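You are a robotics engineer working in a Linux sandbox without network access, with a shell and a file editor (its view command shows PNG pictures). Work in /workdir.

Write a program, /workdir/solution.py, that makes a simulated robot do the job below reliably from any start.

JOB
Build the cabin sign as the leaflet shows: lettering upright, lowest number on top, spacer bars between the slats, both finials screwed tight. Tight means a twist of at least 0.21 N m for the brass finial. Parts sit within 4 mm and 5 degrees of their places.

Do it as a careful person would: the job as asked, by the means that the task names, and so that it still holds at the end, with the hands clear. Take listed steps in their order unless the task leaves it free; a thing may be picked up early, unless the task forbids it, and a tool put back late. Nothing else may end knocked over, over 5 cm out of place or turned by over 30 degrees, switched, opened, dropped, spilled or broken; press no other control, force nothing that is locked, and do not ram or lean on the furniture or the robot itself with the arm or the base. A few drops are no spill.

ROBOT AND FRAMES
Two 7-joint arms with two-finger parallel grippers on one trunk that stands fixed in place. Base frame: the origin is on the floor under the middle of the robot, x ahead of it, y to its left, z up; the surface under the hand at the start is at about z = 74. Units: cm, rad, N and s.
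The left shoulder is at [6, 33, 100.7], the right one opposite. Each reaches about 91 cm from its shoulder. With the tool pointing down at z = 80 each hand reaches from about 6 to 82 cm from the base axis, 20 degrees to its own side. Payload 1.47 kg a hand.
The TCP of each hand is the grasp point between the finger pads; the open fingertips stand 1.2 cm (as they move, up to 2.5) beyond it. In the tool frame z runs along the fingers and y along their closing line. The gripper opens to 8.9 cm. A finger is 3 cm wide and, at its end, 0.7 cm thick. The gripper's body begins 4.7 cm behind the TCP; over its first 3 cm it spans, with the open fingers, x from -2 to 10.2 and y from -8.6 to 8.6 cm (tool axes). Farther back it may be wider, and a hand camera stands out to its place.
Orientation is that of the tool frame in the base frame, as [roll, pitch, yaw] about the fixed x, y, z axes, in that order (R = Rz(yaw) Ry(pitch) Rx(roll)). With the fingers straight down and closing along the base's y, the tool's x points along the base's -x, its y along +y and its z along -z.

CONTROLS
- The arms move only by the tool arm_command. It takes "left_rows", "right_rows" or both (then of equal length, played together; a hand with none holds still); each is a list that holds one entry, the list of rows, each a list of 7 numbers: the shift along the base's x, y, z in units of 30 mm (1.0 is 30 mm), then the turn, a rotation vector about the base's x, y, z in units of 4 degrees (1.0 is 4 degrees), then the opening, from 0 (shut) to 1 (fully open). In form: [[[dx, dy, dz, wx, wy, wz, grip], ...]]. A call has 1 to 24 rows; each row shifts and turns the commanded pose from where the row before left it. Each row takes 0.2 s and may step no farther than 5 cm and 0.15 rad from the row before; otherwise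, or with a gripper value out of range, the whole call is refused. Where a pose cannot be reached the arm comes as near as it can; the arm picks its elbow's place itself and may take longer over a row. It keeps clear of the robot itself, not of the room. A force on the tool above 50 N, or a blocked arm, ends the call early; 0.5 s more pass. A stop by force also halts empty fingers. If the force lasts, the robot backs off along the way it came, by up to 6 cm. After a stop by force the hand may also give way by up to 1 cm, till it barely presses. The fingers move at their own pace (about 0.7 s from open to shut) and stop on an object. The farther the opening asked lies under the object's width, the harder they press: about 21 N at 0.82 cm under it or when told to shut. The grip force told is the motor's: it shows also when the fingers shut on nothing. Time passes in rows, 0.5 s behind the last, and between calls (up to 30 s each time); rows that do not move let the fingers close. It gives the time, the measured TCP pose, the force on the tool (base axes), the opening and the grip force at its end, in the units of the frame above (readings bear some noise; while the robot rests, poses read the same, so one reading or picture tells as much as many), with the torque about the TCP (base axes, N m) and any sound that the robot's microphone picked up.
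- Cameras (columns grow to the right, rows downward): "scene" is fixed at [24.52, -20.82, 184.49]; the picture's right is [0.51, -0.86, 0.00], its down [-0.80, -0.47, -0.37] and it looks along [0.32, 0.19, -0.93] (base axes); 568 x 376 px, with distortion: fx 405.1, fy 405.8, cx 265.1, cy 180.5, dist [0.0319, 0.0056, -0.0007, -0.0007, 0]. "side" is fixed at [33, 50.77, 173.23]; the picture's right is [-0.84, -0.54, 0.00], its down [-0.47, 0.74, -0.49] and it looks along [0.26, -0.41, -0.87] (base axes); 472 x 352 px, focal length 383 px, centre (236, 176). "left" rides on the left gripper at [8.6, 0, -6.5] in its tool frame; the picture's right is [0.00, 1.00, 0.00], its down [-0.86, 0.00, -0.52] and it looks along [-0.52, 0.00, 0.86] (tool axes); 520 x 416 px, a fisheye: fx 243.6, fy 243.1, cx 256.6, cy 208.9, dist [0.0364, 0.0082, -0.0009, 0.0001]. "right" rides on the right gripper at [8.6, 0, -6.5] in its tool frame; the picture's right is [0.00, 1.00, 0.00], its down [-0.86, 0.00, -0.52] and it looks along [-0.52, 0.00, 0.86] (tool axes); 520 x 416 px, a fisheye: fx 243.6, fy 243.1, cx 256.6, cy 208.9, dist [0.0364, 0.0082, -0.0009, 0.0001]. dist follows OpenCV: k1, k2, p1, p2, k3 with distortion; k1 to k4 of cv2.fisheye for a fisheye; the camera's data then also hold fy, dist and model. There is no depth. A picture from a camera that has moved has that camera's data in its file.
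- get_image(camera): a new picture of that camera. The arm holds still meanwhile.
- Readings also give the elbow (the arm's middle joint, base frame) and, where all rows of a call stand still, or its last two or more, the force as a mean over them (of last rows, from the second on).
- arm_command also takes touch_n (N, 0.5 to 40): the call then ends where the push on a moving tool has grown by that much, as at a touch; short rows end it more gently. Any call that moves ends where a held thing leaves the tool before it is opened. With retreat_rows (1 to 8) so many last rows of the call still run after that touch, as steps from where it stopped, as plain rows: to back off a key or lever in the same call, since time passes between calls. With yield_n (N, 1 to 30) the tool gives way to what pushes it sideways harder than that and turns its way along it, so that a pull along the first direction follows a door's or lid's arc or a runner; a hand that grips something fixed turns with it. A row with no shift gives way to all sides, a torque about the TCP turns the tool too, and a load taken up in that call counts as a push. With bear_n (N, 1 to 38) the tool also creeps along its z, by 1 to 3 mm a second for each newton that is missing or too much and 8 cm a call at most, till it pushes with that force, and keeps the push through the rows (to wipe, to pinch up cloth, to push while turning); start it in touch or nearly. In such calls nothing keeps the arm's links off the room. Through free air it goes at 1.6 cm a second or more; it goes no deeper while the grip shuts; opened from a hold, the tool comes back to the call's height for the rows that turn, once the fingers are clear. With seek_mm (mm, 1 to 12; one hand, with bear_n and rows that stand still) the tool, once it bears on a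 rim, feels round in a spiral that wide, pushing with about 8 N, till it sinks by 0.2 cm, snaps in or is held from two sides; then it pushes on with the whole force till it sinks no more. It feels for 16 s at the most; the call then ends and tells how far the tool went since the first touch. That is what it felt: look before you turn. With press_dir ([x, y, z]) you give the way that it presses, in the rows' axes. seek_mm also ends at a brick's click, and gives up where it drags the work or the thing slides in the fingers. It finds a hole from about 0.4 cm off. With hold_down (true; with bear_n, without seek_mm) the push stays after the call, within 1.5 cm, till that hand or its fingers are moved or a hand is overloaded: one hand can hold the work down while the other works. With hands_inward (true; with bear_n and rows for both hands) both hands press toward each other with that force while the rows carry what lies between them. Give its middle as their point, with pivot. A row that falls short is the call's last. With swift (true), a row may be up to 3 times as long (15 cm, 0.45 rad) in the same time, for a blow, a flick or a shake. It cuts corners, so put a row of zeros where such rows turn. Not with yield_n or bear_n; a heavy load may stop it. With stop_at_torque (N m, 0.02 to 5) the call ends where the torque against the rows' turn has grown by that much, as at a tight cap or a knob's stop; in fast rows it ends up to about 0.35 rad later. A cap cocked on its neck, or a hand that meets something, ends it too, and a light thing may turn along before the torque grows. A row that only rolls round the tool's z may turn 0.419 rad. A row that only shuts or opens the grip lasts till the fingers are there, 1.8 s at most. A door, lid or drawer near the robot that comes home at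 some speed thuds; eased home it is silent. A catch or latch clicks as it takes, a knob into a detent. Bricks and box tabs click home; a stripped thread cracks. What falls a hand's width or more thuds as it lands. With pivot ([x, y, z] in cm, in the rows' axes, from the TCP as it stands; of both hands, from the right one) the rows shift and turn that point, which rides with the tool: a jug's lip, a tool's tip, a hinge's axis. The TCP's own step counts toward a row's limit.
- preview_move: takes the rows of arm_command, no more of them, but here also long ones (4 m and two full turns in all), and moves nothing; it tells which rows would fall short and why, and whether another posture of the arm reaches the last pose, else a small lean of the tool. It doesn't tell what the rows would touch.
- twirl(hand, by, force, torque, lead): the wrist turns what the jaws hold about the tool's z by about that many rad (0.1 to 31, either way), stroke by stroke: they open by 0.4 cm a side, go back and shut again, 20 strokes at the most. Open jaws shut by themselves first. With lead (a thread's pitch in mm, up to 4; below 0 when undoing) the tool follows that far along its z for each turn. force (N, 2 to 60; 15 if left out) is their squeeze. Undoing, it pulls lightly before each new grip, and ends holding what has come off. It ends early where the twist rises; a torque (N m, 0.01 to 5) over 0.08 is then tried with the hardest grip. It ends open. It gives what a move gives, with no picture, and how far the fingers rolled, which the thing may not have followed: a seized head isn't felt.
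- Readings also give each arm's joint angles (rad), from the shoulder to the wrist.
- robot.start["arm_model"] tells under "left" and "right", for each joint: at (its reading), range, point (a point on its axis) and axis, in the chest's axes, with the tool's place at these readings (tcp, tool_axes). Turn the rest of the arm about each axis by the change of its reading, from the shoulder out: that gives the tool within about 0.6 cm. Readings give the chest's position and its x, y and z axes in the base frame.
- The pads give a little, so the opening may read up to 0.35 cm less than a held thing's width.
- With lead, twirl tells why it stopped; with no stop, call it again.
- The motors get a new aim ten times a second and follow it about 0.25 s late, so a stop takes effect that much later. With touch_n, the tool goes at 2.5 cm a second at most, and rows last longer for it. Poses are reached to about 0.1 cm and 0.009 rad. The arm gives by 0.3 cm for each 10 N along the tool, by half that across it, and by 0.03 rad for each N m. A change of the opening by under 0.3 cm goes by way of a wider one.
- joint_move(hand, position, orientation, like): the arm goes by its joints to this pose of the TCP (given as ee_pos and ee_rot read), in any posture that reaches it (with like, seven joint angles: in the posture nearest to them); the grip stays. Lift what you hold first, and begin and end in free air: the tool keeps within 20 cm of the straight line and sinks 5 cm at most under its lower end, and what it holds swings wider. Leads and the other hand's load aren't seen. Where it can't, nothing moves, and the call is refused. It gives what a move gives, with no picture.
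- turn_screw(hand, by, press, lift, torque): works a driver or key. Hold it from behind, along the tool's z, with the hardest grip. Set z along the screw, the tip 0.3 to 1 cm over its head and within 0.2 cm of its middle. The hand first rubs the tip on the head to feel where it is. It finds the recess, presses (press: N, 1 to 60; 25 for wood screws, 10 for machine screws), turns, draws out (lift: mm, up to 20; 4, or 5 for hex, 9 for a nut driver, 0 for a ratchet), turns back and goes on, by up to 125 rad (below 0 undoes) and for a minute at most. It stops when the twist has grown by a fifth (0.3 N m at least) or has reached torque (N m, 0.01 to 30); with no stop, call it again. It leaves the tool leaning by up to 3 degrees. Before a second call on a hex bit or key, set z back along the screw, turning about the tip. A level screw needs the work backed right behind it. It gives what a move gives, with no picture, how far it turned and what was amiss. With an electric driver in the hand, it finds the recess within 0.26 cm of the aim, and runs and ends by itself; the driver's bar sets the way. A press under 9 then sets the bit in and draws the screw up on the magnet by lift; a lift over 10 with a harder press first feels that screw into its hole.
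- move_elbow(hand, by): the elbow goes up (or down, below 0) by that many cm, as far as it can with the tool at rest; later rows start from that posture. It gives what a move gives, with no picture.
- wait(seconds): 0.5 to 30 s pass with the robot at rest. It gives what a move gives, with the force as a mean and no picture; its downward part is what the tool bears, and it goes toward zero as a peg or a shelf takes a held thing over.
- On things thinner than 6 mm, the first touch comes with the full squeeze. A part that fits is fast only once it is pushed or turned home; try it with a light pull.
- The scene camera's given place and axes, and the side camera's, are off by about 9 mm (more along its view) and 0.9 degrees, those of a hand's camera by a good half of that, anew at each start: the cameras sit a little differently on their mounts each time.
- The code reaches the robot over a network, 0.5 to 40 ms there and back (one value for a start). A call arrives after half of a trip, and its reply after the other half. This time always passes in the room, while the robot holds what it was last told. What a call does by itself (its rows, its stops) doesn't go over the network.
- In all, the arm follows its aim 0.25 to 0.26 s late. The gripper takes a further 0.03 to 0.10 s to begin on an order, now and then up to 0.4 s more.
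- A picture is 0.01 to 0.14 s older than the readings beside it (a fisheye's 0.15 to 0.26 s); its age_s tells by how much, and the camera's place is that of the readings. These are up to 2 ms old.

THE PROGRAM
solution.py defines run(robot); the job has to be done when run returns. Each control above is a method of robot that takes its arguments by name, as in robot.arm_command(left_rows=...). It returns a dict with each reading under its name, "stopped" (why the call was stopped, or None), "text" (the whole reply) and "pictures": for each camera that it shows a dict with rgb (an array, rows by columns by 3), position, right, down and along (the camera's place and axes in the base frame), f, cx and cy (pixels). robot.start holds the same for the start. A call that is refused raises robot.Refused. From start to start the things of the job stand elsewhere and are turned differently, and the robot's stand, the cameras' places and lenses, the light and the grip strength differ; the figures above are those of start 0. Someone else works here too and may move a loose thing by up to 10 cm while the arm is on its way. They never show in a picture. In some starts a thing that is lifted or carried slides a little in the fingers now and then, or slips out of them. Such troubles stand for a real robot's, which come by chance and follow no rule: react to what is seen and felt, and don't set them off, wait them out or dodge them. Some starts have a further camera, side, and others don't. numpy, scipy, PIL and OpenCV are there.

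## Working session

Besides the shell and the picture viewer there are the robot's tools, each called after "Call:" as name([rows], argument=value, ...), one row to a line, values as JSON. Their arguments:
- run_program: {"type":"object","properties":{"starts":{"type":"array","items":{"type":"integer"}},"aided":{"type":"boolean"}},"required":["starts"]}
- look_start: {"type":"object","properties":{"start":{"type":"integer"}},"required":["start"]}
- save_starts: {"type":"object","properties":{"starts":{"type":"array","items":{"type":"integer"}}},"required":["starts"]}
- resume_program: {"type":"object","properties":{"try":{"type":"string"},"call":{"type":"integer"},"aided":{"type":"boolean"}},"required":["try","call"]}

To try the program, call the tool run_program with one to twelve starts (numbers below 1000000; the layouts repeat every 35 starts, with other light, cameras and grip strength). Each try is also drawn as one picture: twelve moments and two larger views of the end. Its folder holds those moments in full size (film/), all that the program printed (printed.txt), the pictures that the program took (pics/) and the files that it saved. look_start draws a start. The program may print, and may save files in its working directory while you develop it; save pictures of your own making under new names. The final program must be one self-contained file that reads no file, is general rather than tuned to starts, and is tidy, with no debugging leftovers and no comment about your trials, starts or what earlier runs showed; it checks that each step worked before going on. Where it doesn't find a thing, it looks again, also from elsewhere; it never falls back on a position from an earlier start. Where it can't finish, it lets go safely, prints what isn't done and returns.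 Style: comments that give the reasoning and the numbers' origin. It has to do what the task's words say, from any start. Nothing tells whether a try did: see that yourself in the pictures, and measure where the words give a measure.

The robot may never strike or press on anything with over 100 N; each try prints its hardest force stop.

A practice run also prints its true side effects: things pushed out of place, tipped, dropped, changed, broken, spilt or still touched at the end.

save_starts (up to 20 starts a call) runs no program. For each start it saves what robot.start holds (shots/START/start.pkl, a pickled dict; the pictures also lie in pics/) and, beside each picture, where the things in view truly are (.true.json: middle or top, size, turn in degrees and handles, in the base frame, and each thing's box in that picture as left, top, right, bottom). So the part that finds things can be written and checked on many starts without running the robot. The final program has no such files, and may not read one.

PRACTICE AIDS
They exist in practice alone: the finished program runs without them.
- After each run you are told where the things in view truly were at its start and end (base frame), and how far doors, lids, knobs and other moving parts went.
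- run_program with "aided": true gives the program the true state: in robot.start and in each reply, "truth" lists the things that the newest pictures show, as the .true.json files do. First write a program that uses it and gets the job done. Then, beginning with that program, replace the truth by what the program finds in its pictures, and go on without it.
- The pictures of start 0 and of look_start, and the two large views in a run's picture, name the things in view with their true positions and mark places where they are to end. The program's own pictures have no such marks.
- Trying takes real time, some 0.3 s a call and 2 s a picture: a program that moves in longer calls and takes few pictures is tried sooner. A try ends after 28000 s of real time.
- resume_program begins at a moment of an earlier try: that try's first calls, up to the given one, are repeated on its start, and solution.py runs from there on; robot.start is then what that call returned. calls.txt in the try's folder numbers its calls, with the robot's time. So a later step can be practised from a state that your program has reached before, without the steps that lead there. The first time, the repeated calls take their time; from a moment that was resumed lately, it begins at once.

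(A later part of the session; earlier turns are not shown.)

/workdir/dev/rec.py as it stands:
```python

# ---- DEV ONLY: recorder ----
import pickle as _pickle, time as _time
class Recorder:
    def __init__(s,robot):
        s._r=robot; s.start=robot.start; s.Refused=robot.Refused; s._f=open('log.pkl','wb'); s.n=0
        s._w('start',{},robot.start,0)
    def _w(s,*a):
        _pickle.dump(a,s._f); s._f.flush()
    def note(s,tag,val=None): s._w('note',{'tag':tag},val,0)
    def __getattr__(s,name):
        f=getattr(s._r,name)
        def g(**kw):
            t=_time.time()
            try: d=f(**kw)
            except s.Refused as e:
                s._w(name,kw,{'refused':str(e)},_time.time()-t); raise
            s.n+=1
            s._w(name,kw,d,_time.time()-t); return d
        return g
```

```bash
cd /workdir && python dev/build.py && wc -l src/*.py solution.py && ls runs 2>/dev/null | tail -5; ls; cat dev/build.py; cat dev/hooks.py; cat dev/o.sh
```

```text
    94 src/a_geom.py
    78 src/b_kin.py
   251 src/c_shapes.py
   230 src/d_arm.py
   171 src/e_cell.py
   159 src/f_view.py
   150 src/g_fit.py
   331 src/h_find.py
   208 src/i_look.py
   147 src/j_grasp.py
   359 src/k_hands.py
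   153 src/l_site.py
   359 src/m_sign.py
  2764 solution.py
  5454 total
026_start79
026_start80
026_start86
908_start1
908_start31
dev
pics
runs
shots
solution.py
src
start0
tmp
# usage: build.py [final | RUN START CHECKPOINT_CALL]
import sys,glob,re,pickle,base64,zlib; sys.path.insert(0,'/workdir/dev')
src=''.join(open(f).read().rstrip('\n')+'\n' if i==0 else '\n\n'+open(f).read().strip('\n')+'\n' for i,f in enumerate(sorted(glob.glob('/workdir/src/*.py'))))
if sys.argv[1:]==['final']:
    src=''.join(l for l in src.splitlines(True) if not re.match(r'\s*(DEBUG\.append|CHECKPOINT|RESTORE|print\(f?" )',l))
    open('/workdir/solution.py','w').write(src); sys.exit()
state,call=None,0
if len(sys.argv)>1:
    from logs import load
    cks=[d for n,kw,d,t in load(sys.argv[1],sys.argv[2]) if n=='note' and kw['tag']=='ck']
    print([(t,n) for t,n,_ in cks])
    tag,call,state=[c for c in cks if len(sys.argv)<4 or c[1]<=int(sys.argv[3])][-1]; print('resume at call',call,tag)
blob=base64.b64encode(zlib.compress(pickle.dumps(state))).decode()
open('/workdir/solution.py','w').write(src+open('/workdir/dev/rec.py').read()+open('/workdir/dev/hooks.py').read()+f'_STATE=_pickle.loads(_zl.decompress(_b64.b64decode("{blob}"))); _CALL0={call}\n')
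compile(open('/workdir/solution.py').read(),'solution.py','exec')

# ---- DEV ONLY: hooks ----
import builtins as _b, traceback as _tb, base64 as _b64, zlib as _zl
np.set_printoptions(precision=2, suppress=True, linewidth=200)
_REC=[None]; _OUT=[None]; _T0=_time.time()
def print(*a, **k):
    n=_REC[0].n if _REC[0] else 0
    _b.print(f'[{n} {_time.time()-_T0:.0f}s]',*a,file=_OUT[0],flush=True)
    if a and isinstance(a[0],str) and not a[0].startswith(' ') and _OUT[0]: _b.print(f'[{n}]',*[str(x)[:150] for x in a])
class _Dbg(list):
    def append(s,x): print('      dbg',*x)
DEBUG=_Dbg()
def CHECKPOINT(c,tag):
    st=dict(things=[(t.kind,t.local.tolist(),t.holder and t.holder.side,t.level,bool(t.sure),t.built) for t in c.things],
            arms=[(a.bias.tolist(),a.aim.tolist(),a.grip,(a.camera.fix.tolist(),a.camera.offset.tolist(),[x.tolist() for x in a.sightings]),{k:v for k,v in _START[0]['pictures'][a.side].items() if k in('f','fy','cx','cy','dist')},a.camera.size,a.tool.tolist()) for a in c.arms],
            start={k:_START[0][k] for k in('arm_model','chest position','chest axes')})
    print('  == checkpoint',tag)
    if _REC[0]: _REC[0].note('ck',(tag,_REC[0].n,st))
_START=[None]
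def RESTORE(c):
    if not _STATE: return
    for a,(b,aim,g,fix,_,_,tool) in zip(c.arms,_STATE['arms']):
        a.bias=np.array(b); a.aim=np.array(aim); a.grip=g; a.camera.fix,a.camera.offset=np.array(fix[:2]); a.sightings=list(np.array(fix[2])); a.tool=np.array(tool)
    for kind,T,h,level,sure,built in _STATE['things']:
        t=Thing(kind,np.array(T)); t.level,t.sure,t.built=level,sure,built
        if h: t.holder=getattr(c,h); t.holder.held=t
        c.things.append(t)
    c.furnish(c.named('slat board')[0].T,c.named('spacer board')[0].T); c.unseen=[]
_run=run
def run(robot):
    _OUT[0]=open('out.txt','w')
    if _STATE:
        robot.start.update(_STATE['start'])
        robot.start['pictures']={s:dict(a[4],rgb=np.zeros((*a[5][::-1],3),np.uint8)) for s,a in zip(('left','right'),_STATE['arms'])}
    _START[0]=robot.start
    r=_REC[0]=Recorder(robot); r.n=_CALL0; r.note('state',(_STATE,_CALL0))
    try: _run(r)
    except Exception as e: print(' '+_tb.format_exc()[-2500:]); print('CRASH',repr(e))
    print('end; cpu %.0f s, wall %.0f s'%(_time.process_time(),_time.time()-_T0))
_look=Lookout.look
def _look2(c,arm):
    v=_look(c,arm)
    if _REC[0]: _REC[0].note('look',(_REC[0].n,[(t.kind,t.local.tolist(),t.holder and t.holder.side,t.level,bool(t.sure),t.built) for t in c.things],[(a.camera.fix,a.camera.offset,np.array(a.sightings[:14])) for a in c.arms],[a.bias.tolist() for a in c.arms]))
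    return v
Lookout.look=_look2
class _Cap(BaseException): pass
_TROUBLES=[0]
_recover=Builder.recover
def _recover2(c):
    _TROUBLES[0]+=1
    if _TROUBLES[0]>9 or _REC[0].n-_CALL0>1100: raise RuntimeError('dev cap')
    return _recover(c)
Builder.recover=_recover2
#!/bin/bash
# o.sh RUN START [from-call] [d]
f=/workdir/runs/$(printf %03d $1)_start$2/out.txt
awk -v a=${3:-0} -v b=${4:-99999} '/^\[/{n=substr($1,2)+0} n>=a&&n<=b' $f | if [ -n "$5" ]; then cat; else grep -v ' dbg '; fi | grep -v '^  ' | sed 's/ [0-9]*s\]/]/; s/  */ /g' | cut -c1-170
```

```bash
cd /workdir && cat src/m_sign.py
```

```text
# --------------------------------------------------------------------------------------
# Building the sign.
# --------------------------------------------------------------------------------------
# The leaflet's order. The highest number goes in first, so that the lowest ends on top.
BOTTOM_UP = sorted(SLATS, key=SLATS.get, reverse=True)
ORDER = ["post", "post", BOTTOM_UP[0], *(kind for slat in BOTTOM_UP[1:] for kind in ("spacer", slat)),
         "rail", "finial", "finial"]
# The joints have about 0.1 cm of play a side, which is also what the pictures may be off by.
# So after two misses the aim is varied by that much, along and across the pads.
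DITHERS = 0.1 * np.array([(0, 0), (0, 0), (1, 0), (0, 0), (-1, 0), (0, 1), (0, -1), (2, 0),
                          (0, 0), (-2, 0), (1, 1.5), (-1, -1.5), (-1, 1.5), (1, -1.5)])
PITCH = 1.0  # mm: the studs are M6
TIGHT = 0.24  # N m: the 0.21 asked for, and the noise of the reading
TWIST = 0.33  # N m: what the finials are tightened to; the pads slip on the ball at 0.3 to 0.4


class Builder(Site):
    def mortises(self):
        return [Joint([self.plinth], (end * SPAN, 0, PLINTH[2] / 2),
                      pose(POST_HEIGHT / 2 * Z, axes(Z, -end * X)), TENON_LENGTH) for end in (-1, 1)]

    def joints(self, kind):
        """The places in the sign that the next part of this kind may take."""
        posts, top = self.named("post", built=True), POST_HEIGHT / 2
        if kind == "post":
            joints = self.mortises()
        elif kind == "finial":
            sunk = STUD_LENGTH - RAIL[2]
            seats = [pose((BALL_HEIGHT - sunk) * Z, rot(k * 30 * DEG * Z)) for k in range(12)]
            tips = [pose(carry(mortise.T, (top + STUD_LENGTH) * Z)) for mortise in self.mortises()]
            joints = [Joint([Thing("stud", tip, level=True)], np.zeros(3), seat, sunk, screwed=True)
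                      for tip in tips for seat in seats]
        else:
            half = SHAPES[kind].half[2]
            if kind == "rail":
                mouth, entry = (top + STUD_LENGTH) * Z, STUD_LENGTH
            else:
                stack = sum(2 * part.shape.half[2] for part in self.things
                            if part.built and part.kind in (*SLATS, "spacer"))
                mouth, entry = ((POST_WIDTH - GROOVE_DEPTH) / 2, 0, top), POST_HEIGHT - stack
            # Slats are lettered on both faces, and the other bars have no right way up.
            rolls = {"spacer": (0, 90, 180, 270), "rail": (0, 180)}.get(kind, [0])
            seats = [pose((half - entry) * Z, rot(yaw * Z) @ rot(roll * DEG * X))
                     for yaw in (0, np.pi) for roll in rolls]
            joints = [Joint(posts, mouth, seat, entry) for seat in seats]
        return [joint for joint in joints
                if all(apart(joint.T, part.T)[0] > 1 for part in self.named(kind, built=True))]

    def watch(self, thing, joint, postures):
        """Gives the other hand's camera a view of the joint, out of the working arm's way. It
        looks along the closing line: a part can only slide across that, and the working
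        hand's own camera is poor at telling that direction. It also faces a post's groove,
        to make sure of that, and keeps off directions that were no help, as in a glare."""
        arm, bar = thing.holder, len(joint.mates) > 1
        postures = list(np.linspace(*postures, 4))
        if joint.screwed:
            postures += [np.r_[postures[0][:6], roll] for roll in np.arange(-3, 3, 0.4)]

        def wish(out):
            return (5 * np.abs(out[:, 2] - (0.7 if bar else 0.5))
                    - (5 if joint.screwed else 2.5) * np.minimum(np.abs(out @ arm.tool[:3, 1]), 0.8)
                    - 4 * (thing.kind == "post") * np.minimum(out @ thing.T[:3, 0], 0.5)
                    + 3 * sum(out @ tried > 0.93 for tried in thing.watched_from))

        spots = np.vstack([joint.mouths + rise * Z for rise in (-1, 0.5, 2)])
        try:
            self.aim_camera(arm.other, spots, 26 if bar else 21, wish,
                            [box for q in postures for box in arm.boxes(q)])
            thing.watched_from.append(unit((arm.other.tool @ MOUNT)[:3, 3] - spots.mean(0)))
        except NoWay:
            self.park(arm.other)

    def see_mates(self, joint, views):
        for mate in self.named("rail") if joint.screwed else joint.mates:
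            if mate.kind == "post":  # start from its mortise, so that errors don't add up
                mate.local = min((mortise.T for mortise in self.mortises()),
                                 key=functools.partial(apart, mate.T))
            if not track(mate, views, self.things):
                raise Trouble(f"the {mate} is not where it was")
            if joint.screwed:  # a stud is too small to be tracked on its own
                spot_stud(*joint.mates, mate, views)
                fit(joint.mates, views, self.things, (4, 2.5))

    def measure(self, thing, joint):
        """Measures a part in the hand and its mates in the same pictures."""
        views, depth = [self.look(arm) for arm in self.arms], foot_depth(thing)
        self.check_hold(thing, views)
        self.see_mates(joint, views)
        fit([thing, *joint.mates], views, self.things, (3, 2, 1.5), nudge=True)
        if joint.screwed:
            straighten(thing, depth)
        print("   off", *joint.misses(thing), "turn", rotvec((inv(joint.T) @ thing.T)[:3, :3]) / DEG, "hold", thing.local[:3, 3], "mouths", *joint.mouths[:, :2])

    def fit_in(self, thing, joint, postures):
        """Takes a part in the hand to its joint, feels it in, and leaves it seated."""
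        arm, planned = thing.holder, joint.tool(thing, 0)

        def line_up(height, aside=0):
            if strayed(planned, joint.tool(thing, 0)):
                raise Trouble(f"the {thing} has shifted in the fingers")
            arm.correct(shifted(joint.tool(thing, height), aside))

        self.travel(arm, joint.tool(thing, joint.hover), postures[1], postures)
        self.watch(thing, joint, postures)
        self.measure(thing, joint)
        if strayed(planned, joint.tool(thing, 0)):
            return
        planned = joint.tool(thing, 0)
        line_up(joint.hover)
        for attempt, (along, across) in enumerate(DITHERS):
            line_up(joint.entry + (2.4 if joint.screwed else 0.6))  # lower, a foot hides the stud
            if attempt % 5 == 3:
                self.watch(thing, joint, postures)
            self.measure(thing, joint)
            aside = along * np.cross(Z, arm.aim[:3, 1]) + across * arm.aim[:3, 1]
            line_up(joint.entry + 0.3, aside)
            print("   at 0.3", *joint.misses(thing))
            weight = arm.weigh() if joint.screwed else None
            arm.line(shifted(arm.aim, -1.0 * Z), pace=0.1, touch_n=TOUCH)
            print("   entered", *joint.misses(thing), arm.force, arm.moment)
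            if joint.screwed:
                height = joint.misses(thing)[0, 2]
                if height > -0.22:  # it sinks by 0.45 cm where it meets the stud's middle
                    straighten(thing, foot_depth(thing) + height)
                elif self.start_thread(thing, weight):
                    return self.tighten(arm, thing)
            else:
                self.measure(thing, joint)  # a bar that is caught by one end tips in the fingers
                if joint.misses(thing)[:, 2].max() < -0.35:
                    return self.seat(thing, joint)
            print(f"the {thing} did not go in; trying again")
            self.ease_out(thing, joint)
        raise Trouble(f"the {thing} does not go into its place")

    @staticmethod
    def ease_out(thing, joint):
        arm, rise = thing.holder, 0.5 - joint.misses(thing)[:, 2].min()
        arm.line(shifted(arm.aim, max(rise, 0.3) * Z), pace=0.3, touch_n=SNAG)

    def seat(self, thing, joint):
        """Lowers a part that has entered until it is borne, lets go, and sees how it sits."""
        arm = thing.holder
        for _ in range(5):
            if thing.T[2, 3] < joint.T[2, 3] + 0.8 or not arm.line(joint.tool(thing, 0.4), pace=0.5, touch_n=TOUCH):
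                arm.line(joint.tool(thing, -0.25), pace=0.15, touch_n=TOUCH)
            arm.feel_hold()
            print("   seat", arm.force, arm.moment, thing.T[:3, 3] - joint.T[:3, 3])
            if thing.T[2, 3] < joint.T[2, 3] + 0.3:
                break
            self.measure(thing, joint)  # it rubs on the way, or has slid in the fingers
            goal = joint.tool(thing, thing.T[2, 3] - joint.T[2, 3] + 0.2)
            if not strayed(arm.tool, goal):
                arm.correct(goal)
        else:
            raise Trouble(f"the {thing} sticks on its way down")
        self.let_go(thing, joint.hover)
        self.confirm(thing, joint)
        if thing.kind == "rail":  # plumb is reckoned from the plinth, which may have crept
            print("   plinth was", self.plinth.T[:3, 3], self.plinth.T[:2, 0] * 100)
            self.seek(self.plinth)
            print("   plinth is", self.plinth.T[:3, 3], self.plinth.T[:2, 0] * 100)

    def confirm(self, thing, joint, views=()):
        """Looks whether a part that has been let go sits in its place, the right way round."""
        thing.local, thing.level, thing.built = joint.T, False, True
        views = views or [self.look(arm) for arm in self.arms]
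        if not joint.screwed:
            self.see_mates(joint, views)
        there = track(thing, views, self.things)
        if there and not orient(thing, views, self.things) and thing.kind == "post":
            views += self.circle(carry(thing.T, CORNERS * thing.shape.half), 27, 1, facing=joint.T[:3, 0])
            there = orient(thing, views, self.things)
        thing.built = thing.sure = there and joint.seats(thing)
        print("   built", thing.built, thing.T[:3, 3] - joint.T[:3, 3], rotvec((inv(joint.T) @ thing.T)[:3, :3]) / DEG)
        if not thing.built:
            raise Trouble(f"the {thing} is not seen to sit in its place")
        thing.local, thing.level = joint.T, True

    @staticmethod
    def start_thread(finial, weight):
        """Turns a finial that sits on its stud as far as the wrist goes, with a light push.
        The thread has taken if a short lift then raises the post too, which weighs over 1 N.
        Until then the fingers must not open."""
        def roll_to(ahead, **options):
            foot = carry(finial.T, -BALL_HEIGHT * Z) - arm.tool[:3, 3]
            return arm.roll(arm.chain.turn_ahead(arm.q) - ahead, 0.3, pivot=foot.tolist(), **options)

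        def holds_fast():
            arm.line(shifted(arm.aim, 0.4 * Z), pace=0.1)
            taken = arm.weigh() > weight + 0.8
            print("   pull", weight, arm.force)
            arm.line(shifted(arm.aim, -0.3 * Z), pace=0.1)
            return taken

        arm = finial.holder
        start = arm.chain.turn_ahead(arm.q)
        arm.line(arm.aim, rest=2, bear_n=4)
        cocked = roll_to(0.3, bear_n=4, stop_at_torque=0.15)
        if not cocked and holds_fast():
            return True
        print("   no thread", cocked)
        roll_to(start, bear_n=1.5)
        return holds_fast()

    def tighten(self, arm, finial):
        """Runs a started finial down until it is tight, with its post held plumb: the mortise
        lets the post's top lean by 0.7 cm, and the finial would clamp it like that."""
        joint = min(self.joints("finial"), key=lambda joint: apart(joint.T, finial.T))
        height, down = joint.T[2, 3] + 1.0, axes(-Z, arm.tool[:3, 0])
        # The finial is taken anew by its middle, so that the wrist turns about the stud.
        finial.pass_to(None)
        arm.fingers(2 * BALL_RADIUS + 1.6)
        arm.correct(pose((*finial.T[:2, 3], height), down))
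        arm.fingers(0)
        stopped = arm.line(pose((*joint.T[:2, 3], height), down), pace=0.1, touch_n=2 * TOUCH)
        print("   plumb", stopped, finial.T[:3, 3] - joint.T[:3, 3], arm.tool[:3, 3] - joint.T[:3, 3], arm.force)
        for _ in range(6):  # a call gives two and a half turns, and the thread takes about six
            reply = arm.call("twirl", hand=arm.side, by=31, torque=TWIST, lead=PITCH)
            print("   twirl", reply["stopped"], reply.get("fingers rolled"), reply.get("heard"), arm.tool[:3, 3] - joint.T[:3, 3])
            if reply["stopped"]:
                break
        arm.aim, arm.grip = arm.tool.copy(), arm.gap / FULL_GAP
        arm.fingers(2 * BALL_RADIUS + 1.6)
        self.draw_off(arm, 4.0)
        # A weak grip slips before the twist asked for, and the reply then tells at how much.
        reason = str(reply["stopped"])
        slipped = re.search(r"at about ([\d.]+) N m", reason)
        twist = float(slipped[1]) if slipped else TWIST * ("torque asked" in reason)
        if twist < TIGHT:
            raise Trouble("the finial is not tight yet")
        print(f"the finial is tightened to {twist} N m")
        self.confirm(finial, joint)

    def retighten(self, finial, joint):
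        """Goes back to a finial that was left on its stud without being tight."""
        holds = holds_of("finial")
        for arm in self.arms:
            for _, k, _, postures in self.endings(arm, finial, holds.T, holds.width, [joint]):
                self.travel(arm, shifted(joint.T @ holds.T[k], joint.hover * Z), postures[1], postures)
                return self.tighten(arm, finial)
        raise Trouble("no hand can get at the finial on its stud")

    def lying_on(self, thing):
        """The loose parts that would be lifted along with a thing."""
        above = np.vstack([thing.skin(step=0.6) + rise * Z for rise in (1, 2.5, 4, 6)])
        return [part for part in self.loose if part is not thing
                and part.T[2, 3] > thing.T[2, 3] and Boxes(part.boxes()).distance(above).min() < -0.4]

    def mount(self, kind):
        """Fits one part of this kind, or else makes room for that."""
        parts = sorted(self.named(kind, built=False), key=lambda part:
                       (not part.holder, len(self.lying_on(part)), norm(part.T[:2, 3])))
        for part, joint in itertools.product(parts, self.joints(kind)):
            if joint.screwed and not part.holder and apart(part.T, joint.T)[0] < 1.5:
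                return self.retighten(part, joint)
        site = Boxes([self.sign_box(POST_WIDTH)])
        in_way = [arm.held for arm in self.arms if arm.held] or self.lying_on(parts[0]) or [
            part for part in self.loose if site.distance(part.skin()).min() < 0]
        if in_way and in_way[0].kind != kind:
            return self.put_aside(in_way[0])
        if not self.named("post", built=True):  # only an empty plinth can be towed
            if not in_way:
                self.prepare_site()
            elif in_way[0].holder and self.next_pull(CLEARING_COST) is not None:
                return self.put_aside(in_way[0])
        joints = self.joints(kind)
        for part in in_way[:1] or parts:
            try:
                return self.bring(part, joints, self.fit_in)
            except NoWay as reason:
                print(reason)
                if part.holder:
                    return self.put_aside(part, bound_for=joints)
        # It lies too awkwardly or is hemmed in: move it, or failing that a neighbour.
        reach = Boxes(parts[0].boxes())
        near = [part for part in self.loose if reach.distance(part.skin()).min() < 5]
        for part in sorted(near, key=lambda part: reach.distance(part.skin()).mean()):
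            with contextlib.suppress(NoWay):
                return self.put_aside(part, bound_for=joints * (part.kind == kind))
            if part.holder:
                raise Trouble(f"the {part} cannot be set down")
        self.handled, parts[0].sure = parts[0], False
        self.drag(parts[0])

    def recover(self):
        """Gets both hands clear and finds out anew where the thing last handled is."""
        for arm in self.arms:
            arm.call("wait", seconds=1.0)  # what has fallen comes to rest
            arm.aim = arm.tool.copy()
            if arm.held and arm.gap < 0.5:
                arm.held.sure = False
                arm.held.pass_to(None)
            if arm.held:
                self.lift(arm, 0.5)
            elif arm.clearance(arm.q, self.obstacles(), arm.gap)[0] < 1.5:
                self.draw_off(arm, STAND_OFF)
        thing = self.handled if self.handled in self.loose else self.plinth
        views = self.seek(thing)
        # It may have dropped into its place, or have been there all along.
        if thing.kind == self.to_do()[0] != "finial":
            found, level = thing.T, thing.level
            for joint in self.joints(thing.kind):
                shift, turn = apart(found, joint.T)
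                if shift < 1 and turn < 0.5:
                    with contextlib.suppress(Trouble):
                        return self.confirm(thing, joint, views)
            thing.local, thing.level = found, level

    def to_do(self):
        """The kinds of the parts that are still to be fitted, in their order."""
        kinds = list(ORDER)
        for part in self.things:
            if part.built:
                kinds.remove(part.kind)
        return kinds

    def build(self):
        setbacks, upset = collections.Counter(), False
        while self.to_do():
            setbacks[len(self.to_do())] += 1
            if max(setbacks.values()) > 24:
                raise Trouble("the same step has been tried again and again")
            try:
                if self.unseen:
                    self.survey()
                elif upset:
                    self.recover()
                else:
                    CHECKPOINT(self, self.to_do()[0])
                    self.mount(self.to_do()[0])
                upset = False
            except Trouble as trouble:
                print(f"{trouble}")
                setbacks[len(self.to_do())] += 6 * isinstance(trouble, Lost)
                upset = True

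    def clear_away(self):
        """Leaves both hands empty and clear of the work."""
        for arm in self.arms:
            with contextlib.suppress(Trouble):
                if arm.held:
                    self.put_aside(arm.held)
        for arm in self.arms * 2:  # one arm may have to make way for the other
            with contextlib.suppress(Trouble):
                self.park(arm)


def run(robot):
    builder = Builder(robot)
    RESTORE(builder)
    try:
        builder.build()
        print("the sign is built")
    except Trouble as trouble:
        missing = ", ".join(str(Thing(kind, None)) for kind in builder.to_do())
        print(f"giving up, since {trouble}; not fitted: {missing}")
    builder.clear_away()
```

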